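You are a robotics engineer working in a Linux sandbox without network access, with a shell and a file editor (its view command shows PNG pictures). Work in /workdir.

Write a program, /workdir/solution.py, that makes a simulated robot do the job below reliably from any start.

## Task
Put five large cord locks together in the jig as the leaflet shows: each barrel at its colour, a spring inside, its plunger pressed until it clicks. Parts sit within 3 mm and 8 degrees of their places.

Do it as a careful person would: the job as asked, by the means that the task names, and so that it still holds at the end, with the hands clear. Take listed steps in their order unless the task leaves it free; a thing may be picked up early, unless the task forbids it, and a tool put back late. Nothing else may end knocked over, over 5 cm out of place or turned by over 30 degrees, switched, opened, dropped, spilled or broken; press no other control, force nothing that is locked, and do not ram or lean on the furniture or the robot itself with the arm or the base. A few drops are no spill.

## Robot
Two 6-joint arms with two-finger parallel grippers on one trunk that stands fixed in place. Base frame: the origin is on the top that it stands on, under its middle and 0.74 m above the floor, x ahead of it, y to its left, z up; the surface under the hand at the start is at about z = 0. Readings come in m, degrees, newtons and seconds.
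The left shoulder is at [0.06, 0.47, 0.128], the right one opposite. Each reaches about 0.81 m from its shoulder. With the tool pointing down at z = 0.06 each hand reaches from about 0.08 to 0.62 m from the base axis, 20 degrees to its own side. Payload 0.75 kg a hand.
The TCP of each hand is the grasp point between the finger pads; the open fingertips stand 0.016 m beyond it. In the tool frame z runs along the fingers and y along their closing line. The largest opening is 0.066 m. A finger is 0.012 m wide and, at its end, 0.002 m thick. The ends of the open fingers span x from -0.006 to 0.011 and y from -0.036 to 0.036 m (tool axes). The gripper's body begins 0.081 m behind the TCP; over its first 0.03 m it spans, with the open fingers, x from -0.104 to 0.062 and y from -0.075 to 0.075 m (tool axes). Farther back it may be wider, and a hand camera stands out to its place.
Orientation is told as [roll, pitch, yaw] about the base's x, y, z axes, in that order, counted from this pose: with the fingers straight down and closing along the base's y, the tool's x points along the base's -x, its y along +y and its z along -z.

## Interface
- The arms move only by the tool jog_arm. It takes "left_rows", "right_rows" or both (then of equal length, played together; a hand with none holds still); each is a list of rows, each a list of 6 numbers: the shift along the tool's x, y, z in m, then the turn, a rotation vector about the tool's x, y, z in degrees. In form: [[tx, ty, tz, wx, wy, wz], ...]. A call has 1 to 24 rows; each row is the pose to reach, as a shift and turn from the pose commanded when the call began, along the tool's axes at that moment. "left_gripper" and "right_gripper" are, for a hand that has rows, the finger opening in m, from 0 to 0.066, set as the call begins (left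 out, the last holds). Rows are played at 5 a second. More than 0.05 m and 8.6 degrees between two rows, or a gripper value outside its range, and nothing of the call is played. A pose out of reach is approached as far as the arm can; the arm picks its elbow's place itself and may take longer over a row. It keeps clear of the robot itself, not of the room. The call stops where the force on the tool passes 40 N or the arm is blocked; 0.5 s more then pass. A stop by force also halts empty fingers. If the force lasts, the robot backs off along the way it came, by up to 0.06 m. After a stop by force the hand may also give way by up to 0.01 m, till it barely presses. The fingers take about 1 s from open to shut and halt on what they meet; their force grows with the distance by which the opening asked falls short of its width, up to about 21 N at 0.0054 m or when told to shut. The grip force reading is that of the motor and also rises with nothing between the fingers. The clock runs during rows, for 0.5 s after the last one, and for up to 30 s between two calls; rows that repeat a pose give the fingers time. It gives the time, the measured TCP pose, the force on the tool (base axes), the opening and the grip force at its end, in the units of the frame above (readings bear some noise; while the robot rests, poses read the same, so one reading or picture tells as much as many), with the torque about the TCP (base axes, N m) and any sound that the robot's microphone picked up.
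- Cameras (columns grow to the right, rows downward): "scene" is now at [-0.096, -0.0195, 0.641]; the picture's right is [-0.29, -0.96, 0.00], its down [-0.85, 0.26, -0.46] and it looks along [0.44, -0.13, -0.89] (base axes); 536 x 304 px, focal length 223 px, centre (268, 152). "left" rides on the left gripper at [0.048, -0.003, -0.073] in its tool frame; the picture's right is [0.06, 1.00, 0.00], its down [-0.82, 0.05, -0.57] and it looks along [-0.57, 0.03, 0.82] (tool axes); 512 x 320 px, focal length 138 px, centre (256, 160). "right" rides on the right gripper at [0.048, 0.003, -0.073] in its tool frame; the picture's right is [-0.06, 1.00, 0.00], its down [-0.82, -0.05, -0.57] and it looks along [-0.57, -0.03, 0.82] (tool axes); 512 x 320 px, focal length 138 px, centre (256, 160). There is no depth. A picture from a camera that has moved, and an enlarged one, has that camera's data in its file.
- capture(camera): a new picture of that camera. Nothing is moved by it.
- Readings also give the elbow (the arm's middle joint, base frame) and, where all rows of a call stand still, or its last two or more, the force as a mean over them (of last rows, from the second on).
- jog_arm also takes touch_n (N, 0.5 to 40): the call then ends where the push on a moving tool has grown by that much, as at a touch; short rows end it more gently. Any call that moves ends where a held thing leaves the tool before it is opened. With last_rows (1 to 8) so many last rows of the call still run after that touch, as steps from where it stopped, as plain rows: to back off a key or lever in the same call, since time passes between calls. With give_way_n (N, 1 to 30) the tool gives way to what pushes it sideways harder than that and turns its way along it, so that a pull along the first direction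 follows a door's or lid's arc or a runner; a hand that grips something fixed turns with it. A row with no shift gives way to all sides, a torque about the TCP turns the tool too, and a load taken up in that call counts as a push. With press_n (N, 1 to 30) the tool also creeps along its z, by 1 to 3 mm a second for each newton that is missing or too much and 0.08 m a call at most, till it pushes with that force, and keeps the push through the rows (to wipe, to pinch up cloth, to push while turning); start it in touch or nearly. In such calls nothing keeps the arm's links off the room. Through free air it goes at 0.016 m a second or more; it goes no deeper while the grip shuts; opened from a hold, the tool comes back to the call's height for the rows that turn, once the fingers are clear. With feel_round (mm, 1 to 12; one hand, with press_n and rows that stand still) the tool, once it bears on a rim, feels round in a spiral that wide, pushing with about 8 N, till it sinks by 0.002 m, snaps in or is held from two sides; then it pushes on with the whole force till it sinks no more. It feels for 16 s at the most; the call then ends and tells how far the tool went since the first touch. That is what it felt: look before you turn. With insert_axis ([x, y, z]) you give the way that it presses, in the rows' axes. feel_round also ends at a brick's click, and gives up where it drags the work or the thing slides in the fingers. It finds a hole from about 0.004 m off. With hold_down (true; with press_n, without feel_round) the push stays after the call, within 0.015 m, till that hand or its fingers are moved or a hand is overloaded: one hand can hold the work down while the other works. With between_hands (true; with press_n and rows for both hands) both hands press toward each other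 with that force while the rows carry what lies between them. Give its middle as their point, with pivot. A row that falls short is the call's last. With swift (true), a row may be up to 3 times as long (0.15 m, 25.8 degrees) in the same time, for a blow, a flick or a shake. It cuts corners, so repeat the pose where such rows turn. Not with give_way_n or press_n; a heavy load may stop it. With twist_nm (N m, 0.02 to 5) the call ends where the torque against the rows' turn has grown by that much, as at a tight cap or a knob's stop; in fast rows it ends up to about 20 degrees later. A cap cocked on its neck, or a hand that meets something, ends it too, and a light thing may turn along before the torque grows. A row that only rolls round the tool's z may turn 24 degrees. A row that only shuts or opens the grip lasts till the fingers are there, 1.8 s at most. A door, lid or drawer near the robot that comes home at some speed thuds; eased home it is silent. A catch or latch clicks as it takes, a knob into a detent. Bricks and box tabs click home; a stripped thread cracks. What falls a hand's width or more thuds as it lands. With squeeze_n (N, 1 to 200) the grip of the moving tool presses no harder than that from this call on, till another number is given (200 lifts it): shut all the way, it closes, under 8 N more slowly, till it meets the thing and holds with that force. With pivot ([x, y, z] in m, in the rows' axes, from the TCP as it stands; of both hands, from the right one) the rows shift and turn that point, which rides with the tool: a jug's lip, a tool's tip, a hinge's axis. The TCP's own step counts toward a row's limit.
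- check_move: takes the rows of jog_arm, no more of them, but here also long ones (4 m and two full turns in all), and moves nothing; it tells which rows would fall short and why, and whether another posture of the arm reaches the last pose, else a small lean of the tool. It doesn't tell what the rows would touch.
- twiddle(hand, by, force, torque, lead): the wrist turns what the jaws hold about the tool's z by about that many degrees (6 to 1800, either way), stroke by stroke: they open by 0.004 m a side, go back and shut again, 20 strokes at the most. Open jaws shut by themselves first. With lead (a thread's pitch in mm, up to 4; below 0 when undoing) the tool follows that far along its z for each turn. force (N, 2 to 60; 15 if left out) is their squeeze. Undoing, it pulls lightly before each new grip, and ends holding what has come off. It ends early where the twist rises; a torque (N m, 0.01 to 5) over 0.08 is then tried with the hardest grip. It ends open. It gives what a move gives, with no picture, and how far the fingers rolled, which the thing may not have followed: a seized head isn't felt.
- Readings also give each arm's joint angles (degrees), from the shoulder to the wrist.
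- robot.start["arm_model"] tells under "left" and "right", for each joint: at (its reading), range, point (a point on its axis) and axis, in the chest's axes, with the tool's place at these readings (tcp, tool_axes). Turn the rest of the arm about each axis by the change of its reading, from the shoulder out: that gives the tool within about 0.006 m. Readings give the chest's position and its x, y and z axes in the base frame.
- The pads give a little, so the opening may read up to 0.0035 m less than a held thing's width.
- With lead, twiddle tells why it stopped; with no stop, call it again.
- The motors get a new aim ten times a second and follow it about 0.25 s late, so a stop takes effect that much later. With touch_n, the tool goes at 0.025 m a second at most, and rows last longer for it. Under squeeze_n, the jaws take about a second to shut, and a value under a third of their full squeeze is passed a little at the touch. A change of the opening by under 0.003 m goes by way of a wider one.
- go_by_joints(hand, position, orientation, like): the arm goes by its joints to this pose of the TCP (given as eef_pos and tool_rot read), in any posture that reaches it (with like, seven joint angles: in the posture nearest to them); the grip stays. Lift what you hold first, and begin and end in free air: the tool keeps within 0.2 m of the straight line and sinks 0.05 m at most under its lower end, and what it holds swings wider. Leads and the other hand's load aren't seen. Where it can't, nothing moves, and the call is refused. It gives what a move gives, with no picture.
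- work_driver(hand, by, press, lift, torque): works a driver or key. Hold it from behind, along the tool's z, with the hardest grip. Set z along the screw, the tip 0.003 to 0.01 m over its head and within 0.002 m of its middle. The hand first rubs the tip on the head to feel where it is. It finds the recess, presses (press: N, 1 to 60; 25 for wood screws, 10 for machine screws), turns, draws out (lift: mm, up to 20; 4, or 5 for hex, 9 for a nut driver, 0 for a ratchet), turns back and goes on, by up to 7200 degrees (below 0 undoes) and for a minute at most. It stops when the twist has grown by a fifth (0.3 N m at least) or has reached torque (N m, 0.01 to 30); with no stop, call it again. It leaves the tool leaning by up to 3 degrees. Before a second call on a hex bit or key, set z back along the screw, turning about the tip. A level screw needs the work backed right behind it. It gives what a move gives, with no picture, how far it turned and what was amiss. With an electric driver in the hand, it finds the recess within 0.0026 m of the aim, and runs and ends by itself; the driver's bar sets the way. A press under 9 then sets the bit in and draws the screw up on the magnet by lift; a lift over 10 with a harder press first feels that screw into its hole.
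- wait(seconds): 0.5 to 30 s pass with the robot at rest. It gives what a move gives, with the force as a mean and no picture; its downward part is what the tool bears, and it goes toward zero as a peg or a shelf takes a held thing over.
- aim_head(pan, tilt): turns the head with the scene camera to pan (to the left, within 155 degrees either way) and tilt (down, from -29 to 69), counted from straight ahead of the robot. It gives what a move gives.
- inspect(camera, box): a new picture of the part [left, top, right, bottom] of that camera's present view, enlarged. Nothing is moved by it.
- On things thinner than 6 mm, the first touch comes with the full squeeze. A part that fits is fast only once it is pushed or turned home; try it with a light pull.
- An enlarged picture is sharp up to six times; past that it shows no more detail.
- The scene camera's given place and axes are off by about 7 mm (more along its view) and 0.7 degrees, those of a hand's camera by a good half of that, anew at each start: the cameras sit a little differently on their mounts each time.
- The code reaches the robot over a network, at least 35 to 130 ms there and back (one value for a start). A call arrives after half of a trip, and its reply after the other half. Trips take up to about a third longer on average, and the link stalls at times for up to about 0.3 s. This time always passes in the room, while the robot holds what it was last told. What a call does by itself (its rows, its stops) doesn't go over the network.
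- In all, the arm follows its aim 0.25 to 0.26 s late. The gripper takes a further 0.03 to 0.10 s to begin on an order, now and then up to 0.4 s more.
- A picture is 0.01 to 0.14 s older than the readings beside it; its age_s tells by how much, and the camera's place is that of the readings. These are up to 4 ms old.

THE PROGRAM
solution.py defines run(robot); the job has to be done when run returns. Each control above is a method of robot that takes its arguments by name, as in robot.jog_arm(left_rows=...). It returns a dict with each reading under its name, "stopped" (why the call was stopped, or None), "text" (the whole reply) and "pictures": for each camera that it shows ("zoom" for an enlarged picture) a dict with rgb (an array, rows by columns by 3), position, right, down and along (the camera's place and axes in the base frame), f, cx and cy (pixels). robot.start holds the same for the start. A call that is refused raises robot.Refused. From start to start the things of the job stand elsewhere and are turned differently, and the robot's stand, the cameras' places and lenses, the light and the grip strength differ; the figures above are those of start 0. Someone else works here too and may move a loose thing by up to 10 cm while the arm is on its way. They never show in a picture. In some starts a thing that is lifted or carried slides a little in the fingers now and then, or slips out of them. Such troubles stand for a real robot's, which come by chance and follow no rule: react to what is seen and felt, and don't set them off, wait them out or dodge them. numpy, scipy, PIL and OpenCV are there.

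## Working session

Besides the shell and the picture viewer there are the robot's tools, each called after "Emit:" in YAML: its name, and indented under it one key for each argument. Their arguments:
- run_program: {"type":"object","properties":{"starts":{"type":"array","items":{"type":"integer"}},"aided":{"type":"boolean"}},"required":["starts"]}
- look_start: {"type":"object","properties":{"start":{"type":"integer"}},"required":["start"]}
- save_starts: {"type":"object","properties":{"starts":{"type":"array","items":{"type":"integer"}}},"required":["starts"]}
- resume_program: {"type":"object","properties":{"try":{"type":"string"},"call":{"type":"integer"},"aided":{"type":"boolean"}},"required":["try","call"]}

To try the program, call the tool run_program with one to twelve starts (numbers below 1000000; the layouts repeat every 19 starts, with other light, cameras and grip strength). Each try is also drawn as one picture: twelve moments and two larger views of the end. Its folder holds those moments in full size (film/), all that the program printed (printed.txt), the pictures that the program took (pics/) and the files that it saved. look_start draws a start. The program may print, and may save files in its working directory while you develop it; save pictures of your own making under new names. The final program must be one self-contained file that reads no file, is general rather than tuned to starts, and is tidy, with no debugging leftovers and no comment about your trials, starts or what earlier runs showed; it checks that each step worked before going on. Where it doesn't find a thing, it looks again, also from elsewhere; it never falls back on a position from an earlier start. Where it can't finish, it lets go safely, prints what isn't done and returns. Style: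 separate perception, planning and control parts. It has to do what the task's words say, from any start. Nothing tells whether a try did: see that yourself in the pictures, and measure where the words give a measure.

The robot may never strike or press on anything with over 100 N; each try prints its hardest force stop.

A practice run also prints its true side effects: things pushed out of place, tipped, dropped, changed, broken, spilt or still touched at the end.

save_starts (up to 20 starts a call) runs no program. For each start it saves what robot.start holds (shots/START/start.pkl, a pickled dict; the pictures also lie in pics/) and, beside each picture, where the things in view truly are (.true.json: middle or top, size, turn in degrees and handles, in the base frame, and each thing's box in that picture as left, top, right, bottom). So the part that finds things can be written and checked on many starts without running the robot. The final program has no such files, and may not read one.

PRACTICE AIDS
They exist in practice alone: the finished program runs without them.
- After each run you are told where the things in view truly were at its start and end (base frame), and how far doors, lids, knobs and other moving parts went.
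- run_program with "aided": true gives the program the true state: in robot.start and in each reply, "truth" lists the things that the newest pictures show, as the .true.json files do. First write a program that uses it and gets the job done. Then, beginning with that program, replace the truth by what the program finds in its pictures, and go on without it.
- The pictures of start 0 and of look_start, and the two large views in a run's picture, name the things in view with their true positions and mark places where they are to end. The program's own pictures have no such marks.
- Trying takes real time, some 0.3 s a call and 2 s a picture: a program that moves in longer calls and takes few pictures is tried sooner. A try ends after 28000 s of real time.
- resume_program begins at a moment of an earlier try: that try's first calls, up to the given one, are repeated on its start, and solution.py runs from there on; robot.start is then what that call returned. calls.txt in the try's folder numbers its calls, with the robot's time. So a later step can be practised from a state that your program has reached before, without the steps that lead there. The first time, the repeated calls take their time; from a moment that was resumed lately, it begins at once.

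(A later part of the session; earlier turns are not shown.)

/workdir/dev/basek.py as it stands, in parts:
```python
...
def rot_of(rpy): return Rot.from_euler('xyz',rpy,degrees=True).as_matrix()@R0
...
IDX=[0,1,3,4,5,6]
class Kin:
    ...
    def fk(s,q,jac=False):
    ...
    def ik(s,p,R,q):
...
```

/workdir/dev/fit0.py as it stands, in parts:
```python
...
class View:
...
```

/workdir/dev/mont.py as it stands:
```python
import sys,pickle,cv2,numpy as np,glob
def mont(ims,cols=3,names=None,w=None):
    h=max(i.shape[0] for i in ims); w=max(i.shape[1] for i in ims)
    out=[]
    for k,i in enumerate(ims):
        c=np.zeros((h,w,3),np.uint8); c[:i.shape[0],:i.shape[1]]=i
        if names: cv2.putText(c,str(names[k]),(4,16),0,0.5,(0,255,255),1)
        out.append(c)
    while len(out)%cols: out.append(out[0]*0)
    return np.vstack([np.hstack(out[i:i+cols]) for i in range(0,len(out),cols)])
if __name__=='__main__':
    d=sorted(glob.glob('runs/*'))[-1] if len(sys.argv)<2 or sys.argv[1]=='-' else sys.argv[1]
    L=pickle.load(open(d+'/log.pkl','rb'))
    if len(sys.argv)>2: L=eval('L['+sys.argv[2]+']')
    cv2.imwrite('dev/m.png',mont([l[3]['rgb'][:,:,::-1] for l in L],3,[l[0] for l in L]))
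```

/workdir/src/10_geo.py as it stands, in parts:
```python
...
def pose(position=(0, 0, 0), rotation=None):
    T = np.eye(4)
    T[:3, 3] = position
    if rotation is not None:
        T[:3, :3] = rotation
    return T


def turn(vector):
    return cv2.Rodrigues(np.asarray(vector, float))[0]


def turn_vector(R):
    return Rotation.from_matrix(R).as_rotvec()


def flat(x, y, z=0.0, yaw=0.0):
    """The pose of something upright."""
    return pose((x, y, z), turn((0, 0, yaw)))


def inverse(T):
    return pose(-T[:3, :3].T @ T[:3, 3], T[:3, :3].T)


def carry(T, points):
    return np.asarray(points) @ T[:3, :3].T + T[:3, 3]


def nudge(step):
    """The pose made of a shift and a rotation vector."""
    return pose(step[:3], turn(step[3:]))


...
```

```bash
cd /workdir; cat > dev/kinfit.py <<'E'
exec(open('/workdir/dev/ba.py').read())
Ts,th=pickle.load(open('dev/plate_ba.pkl','rb'))
i0=0
for d,Tp in (('runs/007_start1',flat(0.156,-0.019,0,-94*DEG)),('runs/007_start5',flat(0.148,0.063,0,-86*DEG))):
    L=pickle.load(open(d+'/log.pkl','rb')); M,st=pickle.load(open(d+'/moves.pkl','rb'))
    TT=Ts[i0:i0+len(L)]; i0+=len(L)
    for side in ('left','right'):
        K=Kin(st,side); D=[]
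        for l,T in zip(L,TT):
            if l[1]!=side: continue
            v=View(l[3])
            best=min((m for m in M if m[0]==side),key=lambda m:np.linalg.norm(carry(pose(m[3][side+'_eef_pos'],rot_of(m[3][side+'_tool_rot'])),[0.048,0,-0.073])-v.read[:3,3]))
            r=best[3]; q=np.radians(np.array(r[side+'_joint angles'])[IDX]); p,R,J,A,P=K.fk(q,True)
            D.append((v.read,T,A,P,p,q,K.ik(best[1],best[2],q)-q))
        def res(x,terms):
            out=[]
            for read,T,A,P,p,q,lag in D:
                dq=x[:6].copy()
                m=np.array([A[i]@np.cross(0.35*(P[2]-P[i])*(i<2)+0.5*((P[2]+P[4])/2-P[i])*(i<3)+0.6*((P[4]+p)/2-P[i]),[0,0,-1]) for i in range(6)])
                if 'sag' in terms: dq+=x[12:18]*m*5
                if 'back' in terms: dq+=x[18:24]*np.tanh(lag/0.002)
                w=dq@A; t=dq@np.cross(A,read[:3,3]-P)
                C=pose(read[:3,3]+t,turn(w)@read[:3,:3])@nudge(x[6:12]*[.3,.3,.3,1,1,1])
                E=inverse(Tp)@C@T
                c=inverse(T)[:3,3]*[1,0,0]+[0,0,0.014]; c[0]=np.clip(c[0],-.1,.1)
                out.append(np.r_[(carry(E,c)-c)/MM,turn_vector(E[:3,:3])/DEG*[0.5,2,2]])
            return np.array(out)
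        for terms in ((),('sag',),('sag','back')):
            s=least_squares(lambda x:np.r_[res(x,terms).ravel(),x/0.03],np.zeros(24),loss='soft_l1')
            print(d,side,len(D),terms,'rms',res(s.x,terms).std(0)/[1,1,1,.5,2,2]); print('    ',s.x[:6]/DEG,s.x[6:12]/DEG,s.x[12:18]/DEG,s.x[18:]/DEG)
        print('raw',res(np.zeros(24),()).mean(0),res(np.zeros(24),()).std(0))
E
python3 dev/kinfit.py
```

```text
runs/007_start1 left 21 () rms [0.32 0.51 1.57 1.38 0.46 0.18]
     [-1.72  0.51 -0.63  1.25  3.64 -1.45] [ 0.01  0.64 -0.09  0.09 -0.89  0.99] [0. 0. 0. 0. 0. 0.] [0. 0. 0. 0. 0. 0.]
runs/007_start1 left 21 ('sag',) rms [0.29 0.52 1.46 1.38 0.47 0.18]
     [-1.71  1.    0.51  1.24  3.58 -1.39] [ 0.05  0.74 -0.2   0.15 -0.95  1.02] [ 0.   -0.15 -0.88 -0.49 -0.09 -0.  ] [0. 0. 0. 0. 0. 0.]
runs/007_start1 left 21 ('sag', 'back') rms [0.28 0.52 1.46 1.38 0.47 0.17]
     [-1.71  1.04  0.52  1.23  3.59 -1.39] [ 0.05  0.73 -0.18  0.15 -0.94  1.02] [-0.   -0.17 -0.9  -0.48 -0.1  -0.  ] [0.   0.01 0.03 0.01 0.02 0.02]
raw [18.24 -3.46 -3.19  1.3  -5.49  2.25] [1.56 1.12 2.27 0.66 1.3  0.84]
runs/007_start1 right 21 () rms [0.26 0.52 1.13 1.85 0.55 0.22]
     [-0.27  0.24  0.23 -1.28  0.84 -0.99] [ 0.59  0.21  1.47 -0.18  0.57 -0.71] [0. 0. 0. 0. 0. 0.] [0. 0. 0. 0. 0. 0.]
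runs/007_start1 right 21 ('sag',) rms [0.28 0.51 1.1  1.86 0.54 0.21]
     [-0.28  0.51 -0.15 -1.26  0.75 -1.04] [ 0.61  0.26  1.41 -0.15  0.52 -0.7 ] [ 0.   -0.1   0.36 -0.48 -0.4   0.  ] [0. 0. 0. 0. 0. 0.]
runs/007_start1 right 21 ('sag', 'back') rms [0.27 0.51 1.1  1.86 0.54 0.21]
     [-0.29  0.49 -0.14 -1.24  0.74 -1.05] [ 0.62  0.27  1.39 -0.15  0.52 -0.71] [ 0.   -0.09  0.37 -0.5  -0.39  0.  ] [-0.01  0.01  0.01 -0.    0.02  0.  ]
raw [ -7.09 -10.63   9.34  -0.42   2.99  -3.75] [4.33 2.87 1.54 0.94 1.09 0.42]
runs/007_start5 left 21 () rms [0.16 0.37 0.98 1.05 0.36 0.17]
     [-0.13 -0.56  0.3   1.16 -0.38 -0.44] [ 0.05  0.04  0.66 -0.38 -0.44  0.13] [0. 0. 0. 0. 0. 0.] [0. 0. 0. 0. 0. 0.]
runs/007_start5 left 21 ('sag',) rms [0.17 0.36 0.96 1.05 0.36 0.17]
     [-0.14 -0.84  0.48  1.18 -0.37 -0.46] [ 0.06  0.04  0.64 -0.39 -0.47  0.13] [-0.    0.13 -0.16  0.15 -0.06 -0.  ] [0. 0. 0. 0. 0. 0.]
runs/007_start5 left 21 ('sag', 'back') rms [0.18 0.34 0.96 1.06 0.36 0.14]
     [-0.14 -0.87  0.52  1.2  -0.35 -0.44] [ 0.06  0.04  0.65 -0.39 -0.48  0.13] [ 0.    0.14 -0.2   0.21 -0.11 -0.  ] [-0.   -0.    0.01 -0.03  0.01  0.09]
raw [-3.    3.11 -0.76  0.25  2.16  0.83] [2.65 1.56 1.19 0.49 0.89 0.37]
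runs/007_start5 right 21 () rms [0.44 0.74 1.34 1.58 0.84 0.29]
     [-2.24 -0.49  0.33  4.37  2.67  1.47] [ 0.44  0.23  1.24  0.42 -0.16  0.16] [0. 0. 0. 0. 0. 0.] [0. 0. 0. 0. 0. 0.]
runs/007_start5 right 21 ('sag',) rms [0.32 0.7  1.28 1.61 0.83 0.29]
     [-2.32 -1.63  0.23  4.47  2.58  1.26] [ 0.62 -0.17  1.62  0.27 -0.43  0.14] [ 0.    0.23  0.32  2.84 -0.54 -0.  ] [0. 0. 0. 0. 0. 0.]
runs/007_start5 right 21 ('sag', 'back') rms [0.33 0.7  1.27 1.61 0.83 0.29]
     [-2.31 -1.62  0.43  4.46  2.51  1.21] [ 0.62 -0.13  1.56  0.29 -0.45  0.17] [-0.    0.23  0.2   2.52 -0.51 -0.  ] [ 0.    0.   -0.02 -0.   -0.04  0.05]
raw [-9.94  2.86 -1.81  2.19  1.17  8.14] [3.5  3.56 3.39 0.82 2.06 1.65]
```

```bash
cd /workdir; python3 - <<'E'
import pickle
st=pickle.load(open('shots/1/start.pkl','rb'))
print({k:(v if k not in('pictures','text') else '...') for k,v in st.items()})
print(st['text'][:1500])
print({k:v for k,v in st['pictures']['left'].items() if k!='rgb'})
M,_=pickle.load(open('runs/007_start1/moves.pkl','rb')); print(M[3][3])
E
python3 - <<'E'
import pickle,cv2,numpy as np,sys
sys.path.insert(0,'/workdir/dev')
from mont import mont
ims=[]
for s in (0,3,7):
    st=pickle.load(open(f'/workdir/shots/{s}/start.pkl','rb'))
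    for c in ('left','right'):
        im=st['pictures'][c]['rgb'][:,:,::-1].astype(np.float32)/255
        ims.append(cv2.resize((im**0.5*255).astype(np.uint8),None,fx=1.5,fy=1.5,interpolation=cv2.INTER_CUBIC))
cv2.imwrite('/workdir/dev/m.png',mont(ims[:4],2))
E
```

```text
{'stopped': None, 'text': '...', 'clock': 0.0, 'left_eef_pos': [0.3723, 0.1871, 0.2137], 'left_tool_rot': [0.6, 0.8, -0.3], 'left_wrist_force': [-0.1, -0.2, -0.2], 'left_moment': [0.03, 0.01, 0.01], 'left_grip_width': 0.066, 'left_gripper_force': 0.1, 'left_joint angles': [42.1, 12.8, 0.0, 76.0, 0.1, 92.2, 41.8], 'left_elbow': [0.1531, 0.3859, 0.4071], 'right_eef_pos': [0.3319, -0.1175, 0.2368], 'right_tool_rot': [-0.7, 0.5, 0.2], 'right_wrist_force': [0.1, 0.8, 0.1], 'right_moment': [-0.02, 0.05, 0.01], 'right_grip_width': 0.066, 'right_gripper_force': 0.0, 'right_joint angles': [52.3, 18.5, 0.0, 63.3, 0.0, 99.1, 52.1], 'right_elbow': [0.153, -0.3501, 0.3939], 'chest position': [0.0002, 0.0001, 0.128], 'chest axes': [[1.0, -0.0002, 0.0], [0.0002, 1.0, 0.0], [0.0, 0.0, 1.0]], 'head pan, tilt': [2.2, 60.1], 'pictures': '...', 'arm_model': {'left': {'at': [42.14, 12.83, 0.0, 76.01, 0.11, 92.19, 41.82], 'range': [[-175.0, 175.0], [-104.0, 70.0], [0.0, 0.0], [2.0, 178.0], [-175.0, 175.0], [-105.0, 126.0], [-175.0, 175.0]], 'point': [[0.06, 0.47, -0.048], [0.06, 0.47, 0.0], [0.06, 0.47, 0.0], [0.1525, 0.3863, 0.2793], [0.3007, 0.2522, 0.2834], [0.3749, 0.1851, 0.2854], [0.3733, 0.1862, 0.1807]], 'axis': [[0.0, 0.0, -1.0], [0.6709, 0.7415, 0.0], [0.0, 0.0, 0.0], [0.6709, 0.7415, 0.0], [-0.7414, 0.6708, -0.0202], [0.671, 0.7415, -0.0019], [0.0146, -0.0106, 0.9998]], 'slides': [False, False, False, False, False, False, False], 'tcp': [0.372, 0.1872, 0.0857], 'tool_axes': [[-0.9999, 0.0047, 0.0138], [0.0049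, 0.9999, 0.0105], [-0.0138, 0.0106, -0.9998]]}, 'right': {'at': [52.34, 18.47, 0.0, 63.31, 0.04, 99.13, 52.09], 'range': [[-175.0, 175.0], [-104.0, 70.0], [0.0, 0.0], [2.0, 178.0], [-175.0, 175.0], [-105.0, 126.0], [-175.0, 175.0]], 'point': [[0.06, -0.47, -0.048], [0.06, -0.47, 0.0], [0.06, -0.47, 0.0], [0.1526, -0.35, 0.2657], [0.2735, -0.1933, 0.2943], [0.334, -0.115, 0.3086], [0.3329, -0.1163, 0.2039]], 'axis': [[0.0, 0.0, 1.0], [-0.7916, 0.611, 0.0], [0.0, 0.0, 0.0], [-0.7916, 0.611, 0.0], [0.6047, 0.7835, 0.1429], [-0.7917, 0.6109, 0.0007], [-0.0102, -0.0121, -0.9999]], 'slides': [False, False, False, False, False, False, False], 'tcp': [0.332, -0.1174, 0.1089], 'tool_axes': [[-0.9999, -0.0035, 0.0095], [-0.0037, 0.9999, -0.0121], [-0.0094, -0.0121, -0.9999]]}}}
clock: 0.0
left_eef_pos: [0.3723, 0.1871, 0.2137]
left_tool_rot: [0.6, 0.8, -0.3]
left_wrist_force: [-0.1, -0.2, -0.2]
left_moment: [0.03, 0.01, 0.01]
left_grip_width: 0.066
left_gripper_force: 0.1
left_joint angles: [42.1, 12.8, 0.0, 76.0, 0.1, 92.2, 41.8]
left_elbow: [0.1531, 0.3859, 0.4071]
right_eef_pos: [0.3319, -0.1175, 0.2368]
right_tool_rot: [-0.7, 0.5, 0.2]
right_wrist_force: [0.1, 0.8, 0.1]
right_moment: [-0.02, 0.05, 0.01]
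right_grip_width: 0.066
right_gripper_force: 0.0
right_joint angles: [52.3, 18.5, 0.0, 63.3, 0.0, 99.1, 52.1]
right_elbow: [0.153, -0.3501, 0.3939]
chest position: [0.0002, 0.0001, 0.128]
chest axes: [[1.0, -0.0002, 0.0], [0.0002, 1.0, 0.0], [0.0, 0.0, 1.0]]
head pan, tilt: [2.2, 60.1]
{'position': array([0.3241, 0.1841, 0.2871]), 'right': array([-0.055 ,  0.9984,  0.0122]), 'down': array([0.8242, 0.0385, 0.565 ]), 'along': array([ 0.5637,  0.0412, -0.825 ]), 'f': 138.1, 'cx': 256.0, 'cy': 160.0, 'age_s': 0.107}
{'stopped': None, 'text': "clock: 13.3\nleft_eef_pos: [0.176, -0.0138, 0.1395]\nleft_tool_rot: [-6.1, -5.0, -50.2]\nleft_wrist_force: [3.3, -11.6, 1.4]\nleft_mean force: [2.73, -11.23, 1.21]\nleft_moment: [0.2, 0.03, 0.01]\nleft_grip_width: 0.066\nleft_gripper_force: 0.0\nleft_joint angles: [75.1, 23.8, 0.0, 74.1, 3.6, 75.1, 23.9]\nleft_elbow: [0.105, 0.3, 0.3791]\nright_eef_pos: [0.2503, -0.4189, 0.249]\nright_tool_rot: [0.7, -0.1, -0.1]\nright_wrist_force: [2.7, 1.4, 0.8]\nright_mean force: [2.76, 1.19, 1.73]\nright_moment: [-0.06, -0.01, -0.04]\nright_grip_width: 0.066\nright_gripper_force: 0.0\nright_joint angles: [14.3, -30.7, 0.0, 114.5, 0.7, 96.0, 14.5]\nright_elbow: [-0.0388, -0.495, 0.4159]\nleft joints allow a turn about the tool's z of: [200.0, -150.0]\nchest position: [0.0002, 0.0001, 0.128]\nchest axes: [[1.0, 0.0, 0.0], [0.0, 1.0, 0.0], [0.0, 0.0, 1.0]]\nhead pan, tilt: [2.2, 60.1]", 'clock': 13.3, 'left_eef_pos': [0.176, -0.0138, 0.1395], 'left_tool_rot': [-6.1, -5.0, -50.2], 'left_wrist_force': [3.3, -11.6, 1.4], 'left_mean force': [2.73, -11.23, 1.21], 'left_moment': [0.2, 0.03, 0.01], 'left_grip_width': 0.066, 'left_gripper_force': 0.0, 'left_joint angles': [75.1, 23.8, 0.0, 74.1, 3.6, 75.1, 23.9], 'left_elbow': [0.105, 0.3, 0.3791], 'right_eef_pos':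 [0.2503, -0.4189, 0.249], 'right_tool_rot': [0.7, -0.1, -0.1], 'right_wrist_force': [2.7, 1.4, 0.8], 'right_mean force': [2.76, 1.19, 1.73], 'right_moment': [-0.06, -0.01, -0.04], 'right_grip_width': 0.066, 'right_gripper_force': 0.0, 'right_joint angles': [14.3, -30.7, 0.0, 114.5, 0.7, 96.0, 14.5], 'right_elbow': [-0.0388, -0.495, 0.4159], "left joints allow a turn about the tool's z of": [200.0, -150.0], 'chest position': [0.0002, 0.0001, 0.128], 'chest axes': [[1.0, 0.0, 0.0], [0.0, 1.0, 0.0], [0.0, 0.0, 1.0]], 'head pan, tilt': [2.2, 60.1], 'truth': [{'name': 'jig base', 'centre': [0.34, 0.005, 0.019], 'size': [0.25, 0.075, 0.038], 'yaw': -90.0, 'tilt': 0, 'foot_top_z': [0.0, 0.038]}, {'name': 'nest plate', 'centre': [0.156, -0.019, 0.007], 'size': [0.234, 0.047, 0.014], 'yaw': -94.0, 'tilt': 0, 'foot_top_z': [0.0, 0.014]}, {'name': 'red lock barrel', 'centre': [0.261, 0.274, 0.016], 'size': [0.026, 0.02, 0.032], 'yaw': -126.0, 'tilt': 0, 'foot_top_z': [0.0, 0.032]}, {'name': 'large coil spring', 'centre': [0.347, 0.175, 0.008], 'size': [0.012, 0.012, 0.015], 'yaw': 13.0, 'tilt': 0, 'foot_top_z': [0.0, 0.015]}, {'name': 'yellow lock barrel', 'centre': [0.208, 0.136, 0.016], 'size': [0.026, 0.02, 0.032], 'yaw': 124.0, 'tilt': 0, 'foot_top_z': [0.0, 0.032]}, {'name': 'green lock barrel', 'centre': [0.38, 0.314, 0.016], 'size': [0.026, 0.02, 0.032], 'yaw': 140.0, 'tilt': 0, 'foot_top_z': [0.0, 0.032]}, {'name': 'large coil spring', 'centre': [0.461, -0.05, 0.008], 'size': [0.012, 0.012, 0.015], 'yaw': 12.0, 'tilt': 0, 'foot_top_z': [0.0, 0.015]}, {'name': 'blue lock barrel', 'centre': [0.356, 0.213, 0.016], 'size': [0.026, 0.02, 0.032], 'yaw': -160.0, 'tilt': 0, 'foot_top_z': [0.0, 0.032]}, {'name': 'large coil spring', 'centre': [0.422, 0.013, 0.008], 'size': [0.012,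 0.012, 0.015], 'yaw': -102.0, 'tilt': 0, 'foot_top_z': [0.0, 0.015]}, {'name': 'white lock barrel', 'centre': [0.442, 0.177, 0.016], 'size': [0.026, 0.02, 0.032], 'yaw': 127.0, 'tilt': 0, 'foot_top_z': [0.0, 0.032]}, {'name': 'large coil spring', 'centre': [0.419, -0.074, 0.008], 'size': [0.012, 0.012, 0.015], 'yaw': 141.0, 'tilt': 0, 'foot_top_z': [0.0, 0.015]}, {'name': 'red lock plunger', 'centre': [0.417, -0.227, 0.016], 'size': [0.026, 0.02, 0.031], 'yaw': -150.0, 'tilt': 0, 'foot_top_z': [0.0, 0.031]}, {'name': 'yellow lock plunger', 'centre': [0.381, -0.273, 0.016], 'size': [0.026, 0.02, 0.031], 'yaw': -41.0, 'tilt': 0, 'foot_top_z': [0.0, 0.031]}, {'name': 'green lock plunger', 'centre': [0.291, -0.255, 0.016], 'size': [0.026, 0.02, 0.031], 'yaw': 162.0, 'tilt': 0, 'foot_top_z': [0.0, 0.031]}, {'name': 'blue lock plunger', 'centre': [0.275, -0.315, 0.016], 'size': [0.026, 0.02, 0.031], 'yaw': 94.0, 'tilt': 0, 'foot_top_z': [0.0, 0.031]}, {'name': 'white lock plunger', 'centre': [0.409, -0.148, 0.016], 'size': [0.026, 0.02, 0.031], 'yaw': -145.0, 'tilt': 0, 'foot_top_z': [0.0, 0.031]}]}
```

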